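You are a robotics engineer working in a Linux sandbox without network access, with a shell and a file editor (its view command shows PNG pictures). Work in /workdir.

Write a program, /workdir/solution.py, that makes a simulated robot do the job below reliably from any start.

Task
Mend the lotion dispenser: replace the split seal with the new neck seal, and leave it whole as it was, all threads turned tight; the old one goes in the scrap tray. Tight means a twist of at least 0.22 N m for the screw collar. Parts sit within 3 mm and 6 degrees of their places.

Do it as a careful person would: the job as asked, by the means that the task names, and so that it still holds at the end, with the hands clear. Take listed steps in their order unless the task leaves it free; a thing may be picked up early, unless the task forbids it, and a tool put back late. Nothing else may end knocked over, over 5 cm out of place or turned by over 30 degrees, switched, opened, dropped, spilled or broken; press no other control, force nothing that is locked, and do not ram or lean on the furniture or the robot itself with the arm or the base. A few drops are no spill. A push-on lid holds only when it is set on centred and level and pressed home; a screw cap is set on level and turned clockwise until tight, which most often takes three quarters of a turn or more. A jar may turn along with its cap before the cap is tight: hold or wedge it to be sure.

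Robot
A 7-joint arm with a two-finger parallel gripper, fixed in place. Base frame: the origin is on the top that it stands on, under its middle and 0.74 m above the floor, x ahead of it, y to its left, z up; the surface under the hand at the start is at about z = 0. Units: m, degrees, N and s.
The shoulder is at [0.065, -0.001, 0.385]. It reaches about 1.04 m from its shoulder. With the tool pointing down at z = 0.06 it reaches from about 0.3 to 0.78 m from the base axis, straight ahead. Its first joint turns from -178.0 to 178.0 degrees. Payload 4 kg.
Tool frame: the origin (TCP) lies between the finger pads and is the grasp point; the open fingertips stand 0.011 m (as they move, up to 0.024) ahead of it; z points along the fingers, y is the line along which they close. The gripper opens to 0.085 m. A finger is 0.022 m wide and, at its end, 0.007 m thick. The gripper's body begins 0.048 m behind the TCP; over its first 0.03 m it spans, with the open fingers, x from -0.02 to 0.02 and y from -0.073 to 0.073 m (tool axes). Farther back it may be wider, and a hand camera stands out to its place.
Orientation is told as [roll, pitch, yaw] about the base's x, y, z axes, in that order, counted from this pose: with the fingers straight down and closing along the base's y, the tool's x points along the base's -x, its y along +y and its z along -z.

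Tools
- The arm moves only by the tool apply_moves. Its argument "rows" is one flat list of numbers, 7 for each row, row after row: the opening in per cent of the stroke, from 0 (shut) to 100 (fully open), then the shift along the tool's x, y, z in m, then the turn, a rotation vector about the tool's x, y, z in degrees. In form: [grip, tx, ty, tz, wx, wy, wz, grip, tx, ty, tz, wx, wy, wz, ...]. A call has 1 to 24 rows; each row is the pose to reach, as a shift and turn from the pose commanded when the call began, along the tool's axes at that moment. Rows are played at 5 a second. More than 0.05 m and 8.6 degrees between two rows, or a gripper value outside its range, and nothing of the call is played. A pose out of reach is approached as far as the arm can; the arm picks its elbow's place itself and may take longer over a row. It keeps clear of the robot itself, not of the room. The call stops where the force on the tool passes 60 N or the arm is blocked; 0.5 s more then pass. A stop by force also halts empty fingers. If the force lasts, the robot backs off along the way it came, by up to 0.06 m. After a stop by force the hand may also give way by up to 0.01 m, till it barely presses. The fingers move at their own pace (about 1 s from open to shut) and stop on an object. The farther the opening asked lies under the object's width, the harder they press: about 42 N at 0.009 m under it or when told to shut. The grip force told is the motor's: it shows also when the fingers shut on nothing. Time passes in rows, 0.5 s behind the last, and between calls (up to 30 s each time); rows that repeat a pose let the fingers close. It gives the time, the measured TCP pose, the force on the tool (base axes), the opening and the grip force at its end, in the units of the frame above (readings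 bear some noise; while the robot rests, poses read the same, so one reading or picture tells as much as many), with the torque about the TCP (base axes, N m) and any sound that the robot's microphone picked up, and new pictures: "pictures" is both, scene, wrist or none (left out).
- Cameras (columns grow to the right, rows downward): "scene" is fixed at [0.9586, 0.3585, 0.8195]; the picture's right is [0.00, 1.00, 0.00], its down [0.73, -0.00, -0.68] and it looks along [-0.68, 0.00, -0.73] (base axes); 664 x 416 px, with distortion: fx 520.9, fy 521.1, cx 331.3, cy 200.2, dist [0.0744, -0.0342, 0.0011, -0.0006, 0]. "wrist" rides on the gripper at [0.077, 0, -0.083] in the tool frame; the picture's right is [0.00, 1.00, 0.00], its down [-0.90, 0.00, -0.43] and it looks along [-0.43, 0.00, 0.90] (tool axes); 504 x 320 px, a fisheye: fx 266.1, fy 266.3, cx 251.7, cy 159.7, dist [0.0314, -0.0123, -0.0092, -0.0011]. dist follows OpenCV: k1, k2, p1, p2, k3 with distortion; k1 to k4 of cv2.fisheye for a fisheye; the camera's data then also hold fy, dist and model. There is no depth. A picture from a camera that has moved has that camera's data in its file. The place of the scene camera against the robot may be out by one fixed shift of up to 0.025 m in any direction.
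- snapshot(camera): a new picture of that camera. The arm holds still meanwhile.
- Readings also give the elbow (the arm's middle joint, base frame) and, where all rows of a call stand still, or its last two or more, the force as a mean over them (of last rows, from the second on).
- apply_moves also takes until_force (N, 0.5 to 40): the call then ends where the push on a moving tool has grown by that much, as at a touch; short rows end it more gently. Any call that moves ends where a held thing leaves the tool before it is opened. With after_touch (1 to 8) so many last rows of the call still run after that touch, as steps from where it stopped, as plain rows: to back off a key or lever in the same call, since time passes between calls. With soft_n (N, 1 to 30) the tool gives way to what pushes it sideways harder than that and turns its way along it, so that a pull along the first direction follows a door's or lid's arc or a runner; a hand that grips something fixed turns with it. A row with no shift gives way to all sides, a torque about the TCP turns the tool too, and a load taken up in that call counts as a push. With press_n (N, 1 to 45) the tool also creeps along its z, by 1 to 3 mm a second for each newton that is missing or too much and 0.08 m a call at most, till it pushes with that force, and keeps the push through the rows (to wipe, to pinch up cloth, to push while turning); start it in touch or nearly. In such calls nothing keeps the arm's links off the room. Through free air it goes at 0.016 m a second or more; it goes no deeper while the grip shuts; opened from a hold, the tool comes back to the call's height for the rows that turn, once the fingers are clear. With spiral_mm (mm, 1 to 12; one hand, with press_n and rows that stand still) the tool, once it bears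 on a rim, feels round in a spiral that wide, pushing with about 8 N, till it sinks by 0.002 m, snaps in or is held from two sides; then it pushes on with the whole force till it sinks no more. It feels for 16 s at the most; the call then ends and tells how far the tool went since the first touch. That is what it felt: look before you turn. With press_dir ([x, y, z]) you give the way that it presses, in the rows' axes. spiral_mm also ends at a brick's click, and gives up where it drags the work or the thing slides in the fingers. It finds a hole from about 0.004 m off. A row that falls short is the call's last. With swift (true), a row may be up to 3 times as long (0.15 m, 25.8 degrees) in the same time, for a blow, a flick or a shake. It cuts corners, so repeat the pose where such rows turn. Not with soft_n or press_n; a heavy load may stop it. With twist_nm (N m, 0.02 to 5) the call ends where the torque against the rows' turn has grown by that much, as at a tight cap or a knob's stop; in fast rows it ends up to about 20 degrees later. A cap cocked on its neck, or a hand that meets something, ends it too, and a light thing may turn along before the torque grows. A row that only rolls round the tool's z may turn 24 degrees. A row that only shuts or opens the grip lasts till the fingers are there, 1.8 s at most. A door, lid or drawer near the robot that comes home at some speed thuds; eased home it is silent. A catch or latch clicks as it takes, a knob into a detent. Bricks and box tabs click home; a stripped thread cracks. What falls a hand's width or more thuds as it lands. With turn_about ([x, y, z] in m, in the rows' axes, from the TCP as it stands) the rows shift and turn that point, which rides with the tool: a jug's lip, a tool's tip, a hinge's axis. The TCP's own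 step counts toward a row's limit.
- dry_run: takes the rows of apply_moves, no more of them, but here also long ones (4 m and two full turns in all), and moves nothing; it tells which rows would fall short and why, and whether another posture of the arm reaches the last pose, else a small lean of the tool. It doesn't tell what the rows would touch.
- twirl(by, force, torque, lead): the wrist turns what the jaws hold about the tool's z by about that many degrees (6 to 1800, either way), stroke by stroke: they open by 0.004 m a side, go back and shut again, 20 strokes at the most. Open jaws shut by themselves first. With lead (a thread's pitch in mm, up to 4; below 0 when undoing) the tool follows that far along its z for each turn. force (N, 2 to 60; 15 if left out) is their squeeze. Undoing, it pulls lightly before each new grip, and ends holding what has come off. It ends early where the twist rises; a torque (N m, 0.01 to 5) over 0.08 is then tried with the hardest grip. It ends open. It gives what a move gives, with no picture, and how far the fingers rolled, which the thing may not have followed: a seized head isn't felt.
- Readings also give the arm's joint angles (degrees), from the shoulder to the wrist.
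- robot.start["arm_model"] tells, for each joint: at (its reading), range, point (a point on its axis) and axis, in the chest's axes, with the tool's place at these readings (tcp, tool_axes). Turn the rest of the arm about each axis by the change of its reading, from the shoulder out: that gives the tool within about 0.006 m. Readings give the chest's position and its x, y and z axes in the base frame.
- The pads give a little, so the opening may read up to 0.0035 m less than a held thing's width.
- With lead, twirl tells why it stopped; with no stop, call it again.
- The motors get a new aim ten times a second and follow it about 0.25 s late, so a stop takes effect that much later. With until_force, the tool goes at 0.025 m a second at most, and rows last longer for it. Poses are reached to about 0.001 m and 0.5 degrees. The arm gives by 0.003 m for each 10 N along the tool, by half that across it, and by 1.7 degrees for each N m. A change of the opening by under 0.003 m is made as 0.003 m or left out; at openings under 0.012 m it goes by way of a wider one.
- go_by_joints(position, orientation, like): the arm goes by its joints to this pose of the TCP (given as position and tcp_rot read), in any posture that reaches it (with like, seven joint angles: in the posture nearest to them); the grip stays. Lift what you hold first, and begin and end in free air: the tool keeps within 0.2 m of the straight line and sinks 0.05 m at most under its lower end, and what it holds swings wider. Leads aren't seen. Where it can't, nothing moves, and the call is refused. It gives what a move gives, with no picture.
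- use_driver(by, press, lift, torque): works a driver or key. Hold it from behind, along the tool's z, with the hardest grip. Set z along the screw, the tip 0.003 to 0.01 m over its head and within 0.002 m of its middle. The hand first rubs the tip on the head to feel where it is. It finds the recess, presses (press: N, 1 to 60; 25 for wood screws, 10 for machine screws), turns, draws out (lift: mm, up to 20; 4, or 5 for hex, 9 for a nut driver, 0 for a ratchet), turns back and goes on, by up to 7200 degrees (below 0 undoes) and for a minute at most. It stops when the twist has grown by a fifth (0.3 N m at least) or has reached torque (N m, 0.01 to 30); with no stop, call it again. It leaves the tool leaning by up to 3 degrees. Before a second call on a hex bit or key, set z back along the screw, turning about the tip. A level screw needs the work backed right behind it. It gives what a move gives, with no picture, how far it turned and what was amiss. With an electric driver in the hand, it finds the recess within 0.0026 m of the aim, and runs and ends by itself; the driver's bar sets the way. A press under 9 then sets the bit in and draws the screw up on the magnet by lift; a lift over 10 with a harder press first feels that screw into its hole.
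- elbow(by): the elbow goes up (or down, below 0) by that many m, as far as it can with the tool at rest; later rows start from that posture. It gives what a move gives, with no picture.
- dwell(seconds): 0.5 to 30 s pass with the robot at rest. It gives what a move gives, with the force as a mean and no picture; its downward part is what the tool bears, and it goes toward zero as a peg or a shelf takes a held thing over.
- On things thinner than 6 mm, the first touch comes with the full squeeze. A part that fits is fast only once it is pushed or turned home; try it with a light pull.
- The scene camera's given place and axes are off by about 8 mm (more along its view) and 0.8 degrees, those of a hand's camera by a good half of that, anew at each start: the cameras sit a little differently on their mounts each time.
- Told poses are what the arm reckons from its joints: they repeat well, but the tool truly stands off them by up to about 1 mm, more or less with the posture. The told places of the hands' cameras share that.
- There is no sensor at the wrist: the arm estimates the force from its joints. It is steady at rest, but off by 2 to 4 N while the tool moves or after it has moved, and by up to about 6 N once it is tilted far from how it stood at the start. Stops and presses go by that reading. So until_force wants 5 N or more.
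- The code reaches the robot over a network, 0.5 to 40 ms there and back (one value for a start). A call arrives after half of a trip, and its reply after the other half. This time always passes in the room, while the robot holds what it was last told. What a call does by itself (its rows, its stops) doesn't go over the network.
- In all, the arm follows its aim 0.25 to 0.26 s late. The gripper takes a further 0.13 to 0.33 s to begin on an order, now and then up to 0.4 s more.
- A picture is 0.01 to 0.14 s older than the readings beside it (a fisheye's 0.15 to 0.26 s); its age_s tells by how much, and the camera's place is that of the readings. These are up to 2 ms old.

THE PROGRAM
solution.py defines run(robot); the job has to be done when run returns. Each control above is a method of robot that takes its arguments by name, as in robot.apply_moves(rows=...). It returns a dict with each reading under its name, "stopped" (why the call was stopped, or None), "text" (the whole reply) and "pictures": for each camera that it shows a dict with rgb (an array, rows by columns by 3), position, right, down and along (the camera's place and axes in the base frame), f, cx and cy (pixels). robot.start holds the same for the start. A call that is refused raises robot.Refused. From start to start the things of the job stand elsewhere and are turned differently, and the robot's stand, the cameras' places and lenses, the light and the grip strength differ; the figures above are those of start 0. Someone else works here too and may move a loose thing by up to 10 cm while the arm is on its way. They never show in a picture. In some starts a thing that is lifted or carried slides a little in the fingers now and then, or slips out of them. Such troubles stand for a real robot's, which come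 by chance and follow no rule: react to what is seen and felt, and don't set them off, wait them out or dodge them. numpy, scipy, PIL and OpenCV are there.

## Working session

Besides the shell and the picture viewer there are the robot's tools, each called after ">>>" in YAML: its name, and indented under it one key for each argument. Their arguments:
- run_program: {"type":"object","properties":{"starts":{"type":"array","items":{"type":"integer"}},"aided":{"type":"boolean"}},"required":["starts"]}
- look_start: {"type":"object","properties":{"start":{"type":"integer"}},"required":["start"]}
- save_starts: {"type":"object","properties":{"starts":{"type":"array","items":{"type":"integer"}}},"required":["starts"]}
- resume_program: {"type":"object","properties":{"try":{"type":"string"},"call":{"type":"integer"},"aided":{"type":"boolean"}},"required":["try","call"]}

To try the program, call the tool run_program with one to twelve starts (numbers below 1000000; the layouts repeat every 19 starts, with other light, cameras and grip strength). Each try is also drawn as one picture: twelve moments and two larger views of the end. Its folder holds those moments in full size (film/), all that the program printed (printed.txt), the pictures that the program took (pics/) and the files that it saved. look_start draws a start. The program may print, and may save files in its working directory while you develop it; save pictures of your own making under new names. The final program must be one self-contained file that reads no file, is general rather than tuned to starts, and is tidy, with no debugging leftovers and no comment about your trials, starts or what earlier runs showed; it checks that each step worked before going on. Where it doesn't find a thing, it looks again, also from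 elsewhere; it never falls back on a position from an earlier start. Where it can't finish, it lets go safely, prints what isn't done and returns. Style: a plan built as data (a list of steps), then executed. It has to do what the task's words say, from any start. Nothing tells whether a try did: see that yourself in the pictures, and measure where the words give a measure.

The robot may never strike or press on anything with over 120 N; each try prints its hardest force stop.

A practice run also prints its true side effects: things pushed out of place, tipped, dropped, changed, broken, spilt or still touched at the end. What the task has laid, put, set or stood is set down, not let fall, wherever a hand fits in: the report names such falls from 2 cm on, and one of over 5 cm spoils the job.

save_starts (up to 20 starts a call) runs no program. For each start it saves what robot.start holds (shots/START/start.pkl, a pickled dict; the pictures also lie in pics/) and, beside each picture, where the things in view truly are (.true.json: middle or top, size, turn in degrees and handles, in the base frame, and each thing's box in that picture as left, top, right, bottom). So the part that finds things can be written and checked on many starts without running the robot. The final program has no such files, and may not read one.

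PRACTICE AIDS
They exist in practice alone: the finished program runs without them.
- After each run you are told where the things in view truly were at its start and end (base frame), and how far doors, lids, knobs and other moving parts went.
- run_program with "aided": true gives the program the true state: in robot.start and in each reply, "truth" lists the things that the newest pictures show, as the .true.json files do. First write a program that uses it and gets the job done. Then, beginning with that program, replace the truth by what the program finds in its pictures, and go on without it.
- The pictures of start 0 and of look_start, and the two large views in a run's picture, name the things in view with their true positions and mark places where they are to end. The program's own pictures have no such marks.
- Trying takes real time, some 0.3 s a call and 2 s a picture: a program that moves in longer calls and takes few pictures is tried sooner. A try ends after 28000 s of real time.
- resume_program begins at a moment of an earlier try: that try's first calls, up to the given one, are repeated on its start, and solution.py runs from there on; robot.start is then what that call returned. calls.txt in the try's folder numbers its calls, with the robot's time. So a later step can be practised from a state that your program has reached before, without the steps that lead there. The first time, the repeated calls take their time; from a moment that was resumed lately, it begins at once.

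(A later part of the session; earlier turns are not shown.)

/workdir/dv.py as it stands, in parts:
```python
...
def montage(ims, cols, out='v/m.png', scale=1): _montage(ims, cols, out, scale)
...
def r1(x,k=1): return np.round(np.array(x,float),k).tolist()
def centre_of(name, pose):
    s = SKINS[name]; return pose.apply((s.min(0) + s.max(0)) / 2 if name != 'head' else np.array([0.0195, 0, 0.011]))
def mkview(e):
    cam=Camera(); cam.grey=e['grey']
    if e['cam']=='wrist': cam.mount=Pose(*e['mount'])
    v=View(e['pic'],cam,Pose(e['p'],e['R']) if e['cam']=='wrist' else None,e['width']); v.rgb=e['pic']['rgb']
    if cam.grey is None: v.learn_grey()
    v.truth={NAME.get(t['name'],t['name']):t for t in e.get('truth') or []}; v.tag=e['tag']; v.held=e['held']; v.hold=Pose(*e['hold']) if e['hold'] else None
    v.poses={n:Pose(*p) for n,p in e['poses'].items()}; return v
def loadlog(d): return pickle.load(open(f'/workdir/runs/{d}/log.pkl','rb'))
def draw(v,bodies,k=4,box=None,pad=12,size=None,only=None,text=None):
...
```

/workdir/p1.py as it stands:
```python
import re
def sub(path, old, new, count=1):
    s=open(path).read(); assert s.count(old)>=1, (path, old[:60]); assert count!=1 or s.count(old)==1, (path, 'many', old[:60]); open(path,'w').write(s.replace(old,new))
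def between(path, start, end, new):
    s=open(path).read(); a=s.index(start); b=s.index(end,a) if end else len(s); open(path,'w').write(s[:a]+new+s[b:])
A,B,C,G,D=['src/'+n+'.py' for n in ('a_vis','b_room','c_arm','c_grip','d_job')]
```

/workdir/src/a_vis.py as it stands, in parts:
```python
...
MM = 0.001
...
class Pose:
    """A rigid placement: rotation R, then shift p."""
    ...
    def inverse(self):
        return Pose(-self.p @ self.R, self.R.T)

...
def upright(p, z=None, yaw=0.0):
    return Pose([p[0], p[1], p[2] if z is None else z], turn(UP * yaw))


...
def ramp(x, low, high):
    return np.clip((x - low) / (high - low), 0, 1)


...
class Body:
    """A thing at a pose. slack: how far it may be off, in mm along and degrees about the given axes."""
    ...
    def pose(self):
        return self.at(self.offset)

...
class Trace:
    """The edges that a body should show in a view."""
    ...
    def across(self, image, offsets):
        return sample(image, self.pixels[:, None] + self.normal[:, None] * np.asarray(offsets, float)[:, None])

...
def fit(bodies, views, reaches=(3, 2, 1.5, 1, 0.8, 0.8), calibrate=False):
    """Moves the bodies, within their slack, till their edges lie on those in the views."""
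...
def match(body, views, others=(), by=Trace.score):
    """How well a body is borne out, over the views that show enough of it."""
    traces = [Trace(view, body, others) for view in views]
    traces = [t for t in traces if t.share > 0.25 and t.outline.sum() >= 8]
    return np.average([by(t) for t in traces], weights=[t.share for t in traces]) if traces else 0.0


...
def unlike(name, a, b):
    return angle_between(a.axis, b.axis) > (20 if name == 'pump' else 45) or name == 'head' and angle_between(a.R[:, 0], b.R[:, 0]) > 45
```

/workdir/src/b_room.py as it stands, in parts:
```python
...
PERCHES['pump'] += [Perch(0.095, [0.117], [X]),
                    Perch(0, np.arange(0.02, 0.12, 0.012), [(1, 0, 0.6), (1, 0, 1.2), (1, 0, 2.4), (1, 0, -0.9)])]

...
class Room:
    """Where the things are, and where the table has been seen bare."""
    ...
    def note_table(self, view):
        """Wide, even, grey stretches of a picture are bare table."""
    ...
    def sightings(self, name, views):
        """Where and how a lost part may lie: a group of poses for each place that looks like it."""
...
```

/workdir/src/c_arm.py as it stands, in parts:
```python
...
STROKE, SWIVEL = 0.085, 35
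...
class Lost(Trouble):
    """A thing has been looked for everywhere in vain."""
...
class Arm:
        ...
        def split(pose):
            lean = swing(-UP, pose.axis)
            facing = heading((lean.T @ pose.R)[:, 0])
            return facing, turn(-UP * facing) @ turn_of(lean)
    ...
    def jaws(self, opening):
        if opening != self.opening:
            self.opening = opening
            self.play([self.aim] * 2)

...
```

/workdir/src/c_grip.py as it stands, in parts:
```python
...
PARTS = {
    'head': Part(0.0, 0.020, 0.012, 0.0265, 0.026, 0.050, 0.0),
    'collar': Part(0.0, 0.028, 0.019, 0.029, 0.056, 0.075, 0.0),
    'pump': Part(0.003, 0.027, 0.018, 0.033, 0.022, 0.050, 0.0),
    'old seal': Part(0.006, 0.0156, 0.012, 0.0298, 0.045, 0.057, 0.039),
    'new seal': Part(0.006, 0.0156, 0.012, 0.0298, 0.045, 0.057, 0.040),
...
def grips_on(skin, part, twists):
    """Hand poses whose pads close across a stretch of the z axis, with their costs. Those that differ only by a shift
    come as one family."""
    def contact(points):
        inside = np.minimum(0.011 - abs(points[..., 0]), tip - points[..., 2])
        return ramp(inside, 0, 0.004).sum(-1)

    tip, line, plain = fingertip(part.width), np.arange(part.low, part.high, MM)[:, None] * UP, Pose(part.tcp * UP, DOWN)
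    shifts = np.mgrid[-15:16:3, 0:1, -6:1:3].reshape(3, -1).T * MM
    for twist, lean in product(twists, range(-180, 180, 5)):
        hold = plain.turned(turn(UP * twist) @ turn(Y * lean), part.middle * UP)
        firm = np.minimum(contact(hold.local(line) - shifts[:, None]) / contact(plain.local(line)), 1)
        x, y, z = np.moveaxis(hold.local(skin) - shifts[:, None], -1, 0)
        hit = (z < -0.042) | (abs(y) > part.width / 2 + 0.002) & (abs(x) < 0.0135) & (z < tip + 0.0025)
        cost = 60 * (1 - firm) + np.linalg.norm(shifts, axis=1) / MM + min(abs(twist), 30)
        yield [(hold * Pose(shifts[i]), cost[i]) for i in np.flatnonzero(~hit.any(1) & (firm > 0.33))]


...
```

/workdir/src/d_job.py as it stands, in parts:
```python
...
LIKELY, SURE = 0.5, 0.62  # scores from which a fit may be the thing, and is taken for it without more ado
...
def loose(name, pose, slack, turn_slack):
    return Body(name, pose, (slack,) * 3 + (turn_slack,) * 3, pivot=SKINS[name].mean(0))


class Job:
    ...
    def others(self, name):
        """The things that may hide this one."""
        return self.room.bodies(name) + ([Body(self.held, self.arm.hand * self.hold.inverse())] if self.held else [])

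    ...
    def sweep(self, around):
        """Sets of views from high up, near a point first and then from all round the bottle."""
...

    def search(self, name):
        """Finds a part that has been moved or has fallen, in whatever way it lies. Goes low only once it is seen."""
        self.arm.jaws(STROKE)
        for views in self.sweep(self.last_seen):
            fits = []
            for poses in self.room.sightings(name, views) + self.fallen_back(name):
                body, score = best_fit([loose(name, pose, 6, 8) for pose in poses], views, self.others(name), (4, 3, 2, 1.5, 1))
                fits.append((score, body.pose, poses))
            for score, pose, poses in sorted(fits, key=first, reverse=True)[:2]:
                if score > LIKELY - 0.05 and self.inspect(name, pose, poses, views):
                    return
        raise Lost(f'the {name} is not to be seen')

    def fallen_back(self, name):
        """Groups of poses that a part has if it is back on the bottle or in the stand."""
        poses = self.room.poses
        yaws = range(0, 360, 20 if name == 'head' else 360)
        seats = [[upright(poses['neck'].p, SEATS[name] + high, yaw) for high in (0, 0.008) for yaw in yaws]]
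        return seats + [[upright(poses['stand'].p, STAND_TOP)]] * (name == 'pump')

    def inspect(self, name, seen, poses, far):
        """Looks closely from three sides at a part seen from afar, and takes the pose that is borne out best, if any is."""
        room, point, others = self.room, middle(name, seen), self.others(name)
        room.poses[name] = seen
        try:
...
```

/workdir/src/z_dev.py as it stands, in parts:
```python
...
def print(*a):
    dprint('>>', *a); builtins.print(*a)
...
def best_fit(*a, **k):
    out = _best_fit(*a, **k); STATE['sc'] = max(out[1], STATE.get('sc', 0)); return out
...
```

```bash
cd /workdir; cat > p6.py <<'E'
from p1 import *
sub(B,"(1, 0, 2.4), (1, 0, -0.9)]","(1, 0, 2.4), (1, 0, -0.9), (1, 0, -2.6)]")
between(D,"    def search(self","    def fallen_back",'''    def search(self, name):
        """Finds a part that has been moved or has fallen, in whatever way it lies. Goes low only once it is seen."""
        self.arm.jaws(STROKE)
        rejected = []
        for views in self.sweep(self.last_seen):
            for score, seen, poses in self.suspects(name, views)[:3]:
                if not any(np.linalg.norm(seen.p - other.p) < 0.015 and not unlike(name, seen, other) for other in rejected):
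                    if self.inspect(name, seen, poses, views):
                        return
                    rejected.append(seen)
        raise Lost(f'the {name} is not to be seen')

    def suspects(self, name, views):
        """What may be a lost part in views from afar, the likeliest first: its score, its pose and other guesses."""
        groups = [[loose(name, pose, 6, 8) for pose in poses] for poses in self.room.sightings(name, views)]
        groups += [[Body(name, pose, (1, 1, 1, 1, 1, 8)) for pose in poses] for poses in self.fallen_back(name)]
        found = []
        for guesses in groups:
            body, score = best_fit(guesses, views, self.others(name), (4, 3, 2, 1.5, 1))
            if score > LIKELY:
                found.append((score, body.pose, [guess.start for guess in guesses]))
        return sorted(found, key=first, reverse=True)

''')
sub(G,"""        hit = (z < -0.042) | (abs(y) > part.width / 2 + 0.002) & (abs(x) < 0.0135) & (z < tip + 0.0025)
        cost = 60 * (1 - firm) + np.linalg.norm(shifts, axis=1) / MM + min(abs(twist), 30)
        yield [(hold * Pose(shifts[i]), cost[i]) for i in np.flatnonzero(~hit.any(1) & (firm > 0.33))]""",
"""        beside = np.where((abs(y) > part.width / 2 + 0.002) & (z < tip + 0.0025), abs(x) - 0.011, 1).min(1)
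        cost = 60 * (1 - firm) + 20 * ramp(-beside, -0.006, -0.002) + np.linalg.norm(shifts, axis=1) / MM + min(abs(twist), 30)
        good = (beside > 0.0025) & (z.min(1) > -0.042) & (firm > 0.33)
        yield [(hold * Pose(shifts[i]), cost[i]) for i in np.flatnonzero(good)]""")
E
python3 p6.py; cat > e32.py <<'E'
from dv import *
for run in sys.argv[1:]:
  log=loadlog(run)
  job=Job.__new__(Job); job.room=room=Room(); job.held=None; job.spout_turn=0
  cam=mkview(log[7]).camera; room.bench=Pose(*log[7]['poses']['nest']); n=0
  for i,e in enumerate(log):
    if e['cam']!='wrist': continue
    if e['p'][2]>0.2 and not e['held']:
        v=mkview(e); v.camera=cam; room.note_table(v)
    hi=lambda j: j>6 and log[j]['cam']=='wrist' and 'look_at' in log[j]['tag'] and log[j]['p'][2]>0.3
    if hi(i) and hi(i-1) and hi(i-2) and not hi(i-3) and n<6:
        views=[mkview(log[j]) for j in (i-2,i-1,i)]; room.poses=dict(views[0].poses)
        name=[m for m in PARTS if m not in room.poses][0]; t=[v.truth[name] for v in views if name in v.truth]; n+=1
        t0=time.time(); S=job.suspects(name,views)
        print(run[-3:],i,name,t and (t[0]['centre'],t[0]['tilt']),'%.0fs'%(time.time()-t0),[(round(s,2),round(np.linalg.norm(centre_of(name,p)-t[0]['centre'])*1000) if t else r1(p.p,2),round(p.tilt)) for s,p,_ in S])
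E
python3 e32.py 031_start203 031_start206 & python3 e32.py 031_start212 031_start205; wait
```

```text
212 19 pump ([0.221, 0.379, 0.068], 161) 18s [(np.float64(0.63), 5, 164), (np.float64(0.56), 104, 1), (np.float64(0.56), 98, 2)]
212 28 pump ([0.221, 0.379, 0.068], 161) 16s [(np.float64(0.66), 105, 1)]
212 37 pump ([0.221, 0.379, 0.068], 161) 14s [(np.float64(0.58), 103, 0), (np.float64(0.51), 99, 1)]
212 46 pump ([0.221, 0.379, 0.068], 161) 11s [(np.float64(0.66), 9, 168), (np.float64(0.65), 103, 1)]
212 55 pump ([0.221, 0.379, 0.068], 161) 15s [(np.float64(0.53), 105, 0), (np.float64(0.52), 5, 165), (np.float64(0.51), 175, 151)]
212 64 pump ([0.221, 0.379, 0.068], 161) 14s []
203 19 pump ([0.29, 0.011, 0.079], 0) 19s [(np.float64(0.79), 3, 0), (np.float64(0.64), 13, 20), (np.float64(0.51), 163, 0)]
203 32 pump ([0.393, -0.191, 0.017], 79) 16s [(np.float64(0.59), 37, 135), (np.float64(0.58), 231, 1), (np.float64(0.55), 11, 79), (np.float64(0.52), 8, 82), (np.float64(0.52), 8, 82), (np.float64(0.52), 46, 133)]
203 41 pump ([0.393, -0.191, 0.017], 79) 19s [(np.float64(0.88), 4, 79), (np.float64(0.87), 4, 79), (np.float64(0.87), 4, 79), (np.float64(0.59), 11, 67), (np.float64(0.56), 231, 1)]
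203 50 pump ([0.289, 0.01, 0.079], 0) 16s [(np.float64(0.75), 3, 0), (np.float64(0.59), 14, 21), (np.float64(0.53), 164, 0)]
203 63 pump ([0.208, 0.131, 0.017], 79) 13s [(np.float64(0.9), 3, 78), (np.float64(0.9), 3, 78), (np.float64(0.89), 3, 79), (np.float64(0.56), 287, 0), (np.float64(0.51), 157, 1)]
203 73 pump ([0.511, -0.167, 0.017], 79) 17s [(np.float64(0.65), 12, 61), (np.float64(0.62), 213, 1), (np.float64(0.58), 5, 83), (np.float64(0.54), 6, 82)]
206 19 pump [] 7s [(np.float64(0.61), [0.4, 0.11, 0.14], 2)]
206 28 pump ([0.312, -0.428, -0.723], 79) 14s [(np.float64(0.55), 1002, 1), (np.float64(0.51), 1027, 160)]
206 37 pump [] 10s []
206 46 pump [] 5s [(np.float64(0.58), [0.4, 0.11, 0.14], 0), (np.float64(0.52), [0.37, 0.53, 0.02], 89), (np.float64(0.52), [0.37, 0.53, 0.02], 89)]
206 54 pump [] 14s [(np.float64(0.63), [0.4, 0.11, 0.14], 1), (np.float64(0.51), [0.59, 0.45, 0.03], 83)]
206 63 pump ([0.312, -0.428, -0.723], 79) 11s []Traceback (most recent call last):
  File "/workdir/e32.py", line 5, in <module>
    cam=mkview(log[7]).camera; room.bench=Pose(*log[7]['poses']['nest']); n=0
                                                ~~~~~~~~~~~~~~~^^^^^^^^
KeyError: 'nest'
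```

```bash
cd /workdir; cat > e33.py <<'E'
from dv import *
L=loadlog('031_start203'); ims=[]
for idx,ref in (((30,31,32),45),((71,72,73),80)):
  for i in idx:
    v=mkview(L[i]); t=v.truth.get('pump'); print(i,t and (t['centre'],t['tilt'],t['yaw']))
    b=Body('pump',mkview(L[ref]).poses['pump']); ims.append(draw(v,[b],pad=25,size=(400,300),text=f'{i} {match(b,[v]):.2f}'))
montage(ims,3)
E
python3 e33.py
```

```text
30 ([0.393, -0.191, 0.017], 79, -120.0)
31 ([0.393, -0.191, 0.017], 79, -120.0)
32 ([0.393, -0.191, 0.017], 79, -120.0)
71 ([0.511, -0.167, 0.017], 79, 174.0)
72 ([0.511, -0.167, 0.017], 79, 174.0)
73 ([0.511, -0.167, 0.017], 79, 174.0)
```

View /workdir/v/m.png

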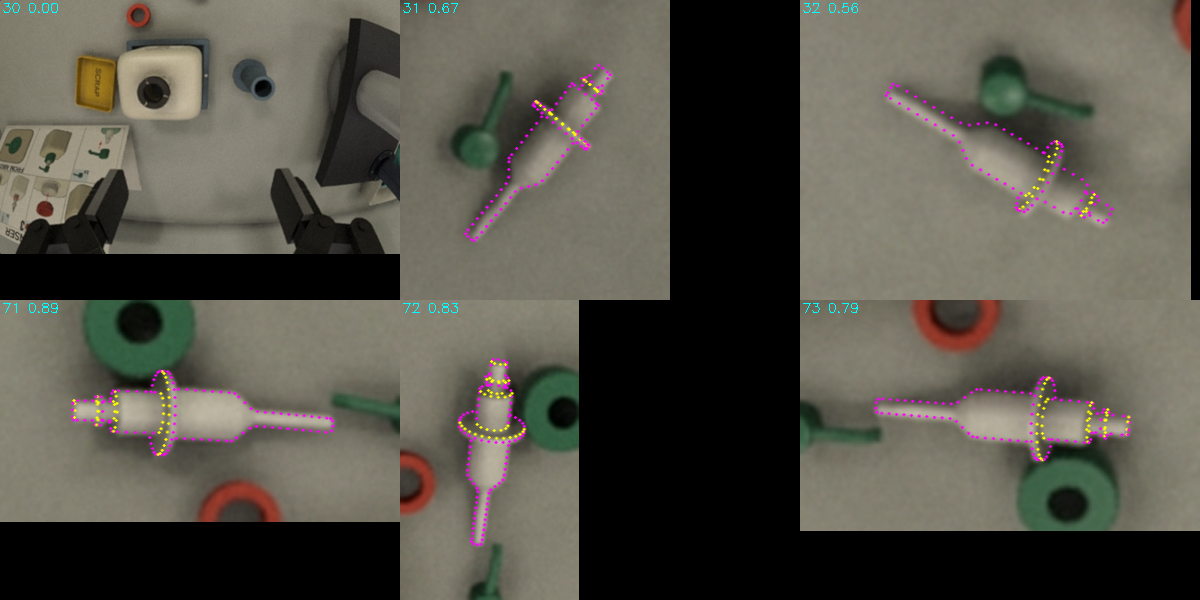

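```bash
cd /workdir; cat > e34.py <<'E'
from dv import *
import glob
res={}
def sc(v,b,oth,mode):
    global MODE; MODE=mode; fit([b]+oth,[v]); return match(b,[v],oth),b.pose
_col=Trace.coloured
def coloured(self,offsets):
    if self.body.name=='pump' and MODE:
        v=self.view
        if 'pale' not in v.maps:
            a,b=np.moveaxis(v.chroma-v.camera.grey,2,0); light=v.light-np.percentile(v.light,75)
            v.maps['pale']=np.float32(ramp(light,-1.0,-0.7)*ramp(-np.hypot(a,b),-0.28,-0.18))
        return np.where(self.outline[:,None],self.across(v.maps['pale'],offsets-2),1)
    return _col(self,offsets)
Trace.coloured=coloured
for p in sorted(glob.glob('runs/0[23]*/log.pkl'))[-30:]:
    L=loadlog(p[5:-8])
    for i,e in enumerate(L):
        if e['cam']!='wrist' or 'nest' not in e['poses']: continue
        fn=e['tag'].split()[-1]
        if e['tag'].startswith('pump') and fn in('locate','check_place') and 'pump' in e['poses']:
            v=mkview(e); pose=v.poses['pump']; key=(fn,'lying' if pose.tilt>20 else 'stand' if pose.p[2]<0.12 else 'neck')
        elif e['held']=='pump' and fn=='check_hold' and e['width']>0.018:
            v=mkview(e); pose=v.hand*v.hold.inverse(); key=('held',)
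        elif e['tag'].startswith(('old seal','new seal')) and fn in('locate','check_place'):
            v=mkview(e); pose=upright(v.poses['neck'].p,0.143); key=('absent',)
            if np.linalg.norm(v.hand.p-pose.p)>0.12: continue
        else: continue
        oth=[] if key==('held',) else [Body(n,q) for n,q in v.poses.items() if n!='pump']
        r=[sc(v,Body('pump',pose,(3,3,2*(key==('held',)),0,0,0)),oth,m) for m in (0,1)]
        res.setdefault(key,[]).append((r[0][0],r[1][0],np.linalg.norm(r[0][1].p-r[1][1].p)*1000))
for k,a in res.items(): print(k,len(a),'mean',r1(np.mean(a,0),2),'p10',r1(np.percentile(a,10,0),2),'min',r1(np.min(a,0),2),'max',r1(np.max(a,0),2))
E
python3 e34.py
```

```text
('locate', 'neck') 29 mean [0.79, 0.79, 0.02] p10 [0.74, 0.74, 0.01] min [0.69, 0.69, 0.0] max [0.85, 0.85, 0.05]
('held',) 125 mean [0.79, 0.68, 0.09] p10 [0.67, 0.56, 0.02] min [0.48, 0.32, 0.01] max [0.98, 0.91, 1.38]
('check_place', 'stand') 20 mean [0.83, 0.83, 0.01] p10 [0.75, 0.75, 0.0] min [0.73, 0.74, 0.0] max [0.93, 0.92, 0.03]
('absent',) 36 mean [0.48, 0.06, 0.21] p10 [0.42, 0.01, 0.05] min [0.0, 0.0, 0.0] max [0.66, 0.17, 1.88]
('locate', 'stand') 25 mean [0.81, 0.81, 0.01] p10 [0.75, 0.75, 0.01] min [0.73, 0.73, 0.0] max [0.9, 0.9, 0.03]
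('check_place', 'neck') 19 mean [0.81, 0.81, 0.02] p10 [0.76, 0.76, 0.01] min [0.74, 0.74, 0.01] max [0.87, 0.86, 0.04]
('locate', 'lying') 81 mean [0.36, 0.36, 0.08] p10 [0.12, 0.12, 0.01] min [0.1, 0.1, 0.0] max [0.96, 0.96, 1.77]
```

```bash
cd /workdir && ls && wc -l src/*.py && cat build.sh && cat p1.py
```

```text
build.sh
cam.py
colstat.py
dv.py
e1.py
e10.py
e11.py
e12.py
e13.py
e14.py
e15.py
e16.py
e17.py
e18.py
e19.py
e2.py
e20.py
e21.py
e22.py
e23.py
e24.py
e25.py
e26.py
e27.py
e28.py
e29.py
e3.py
e30.py
e31.py
e32.py
e33.py
e34.py
e4.py
e5.py
e6.py
e7.py
e8.py
e9.py
lg.sh
mont.py
next.py
p1.py
p2.py
p3.py
p4.py
p5.py
p6.py
pics
runs
shots
solution.py
src
src_v1
src_v2
src_v3
start0
t1.py
v
x1.py
x10.py
x11.py
x12.py
x2.py
x3.py
x4.py
x5.py
x6.py
x7.py
x8.py
x9.py
xlib.py
  576 src/a_vis.py
  169 src/b_room.py
  225 src/c_arm.py
  163 src/c_grip.py
  643 src/d_job.py
   25 src/y_drop.py
   13 src/y_exp.py
   32 src/y_inject.py
   12 src/y_pump.py
   18 src/y_touch.py
   78 src/z_dev.py
 1954 total
#!/bin/bash
cd /workdir; cat src/[a-e]_*.py > solution.py; for x in "$@"; do cat src/$x.py >> solution.py; done; python3 -c "import ast;ast.parse(open('solution.py').read())"; wc -l solution.py
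import re
def sub(path, old, new, count=1):
    s=open(path).read(); assert s.count(old)>=1, (path, old[:60]); assert count!=1 or s.count(old)==1, (path, 'many', old[:60]); open(path,'w').write(s.replace(old,new))
def between(path, start, end, new):
    s=open(path).read(); a=s.index(start); b=s.index(end,a) if end else len(s); open(path,'w').write(s[:a]+new+s[b:])
A,B,C,G,D=['src/'+n+'.py' for n in ('a_vis','b_room','c_arm','c_grip','d_job')]
```

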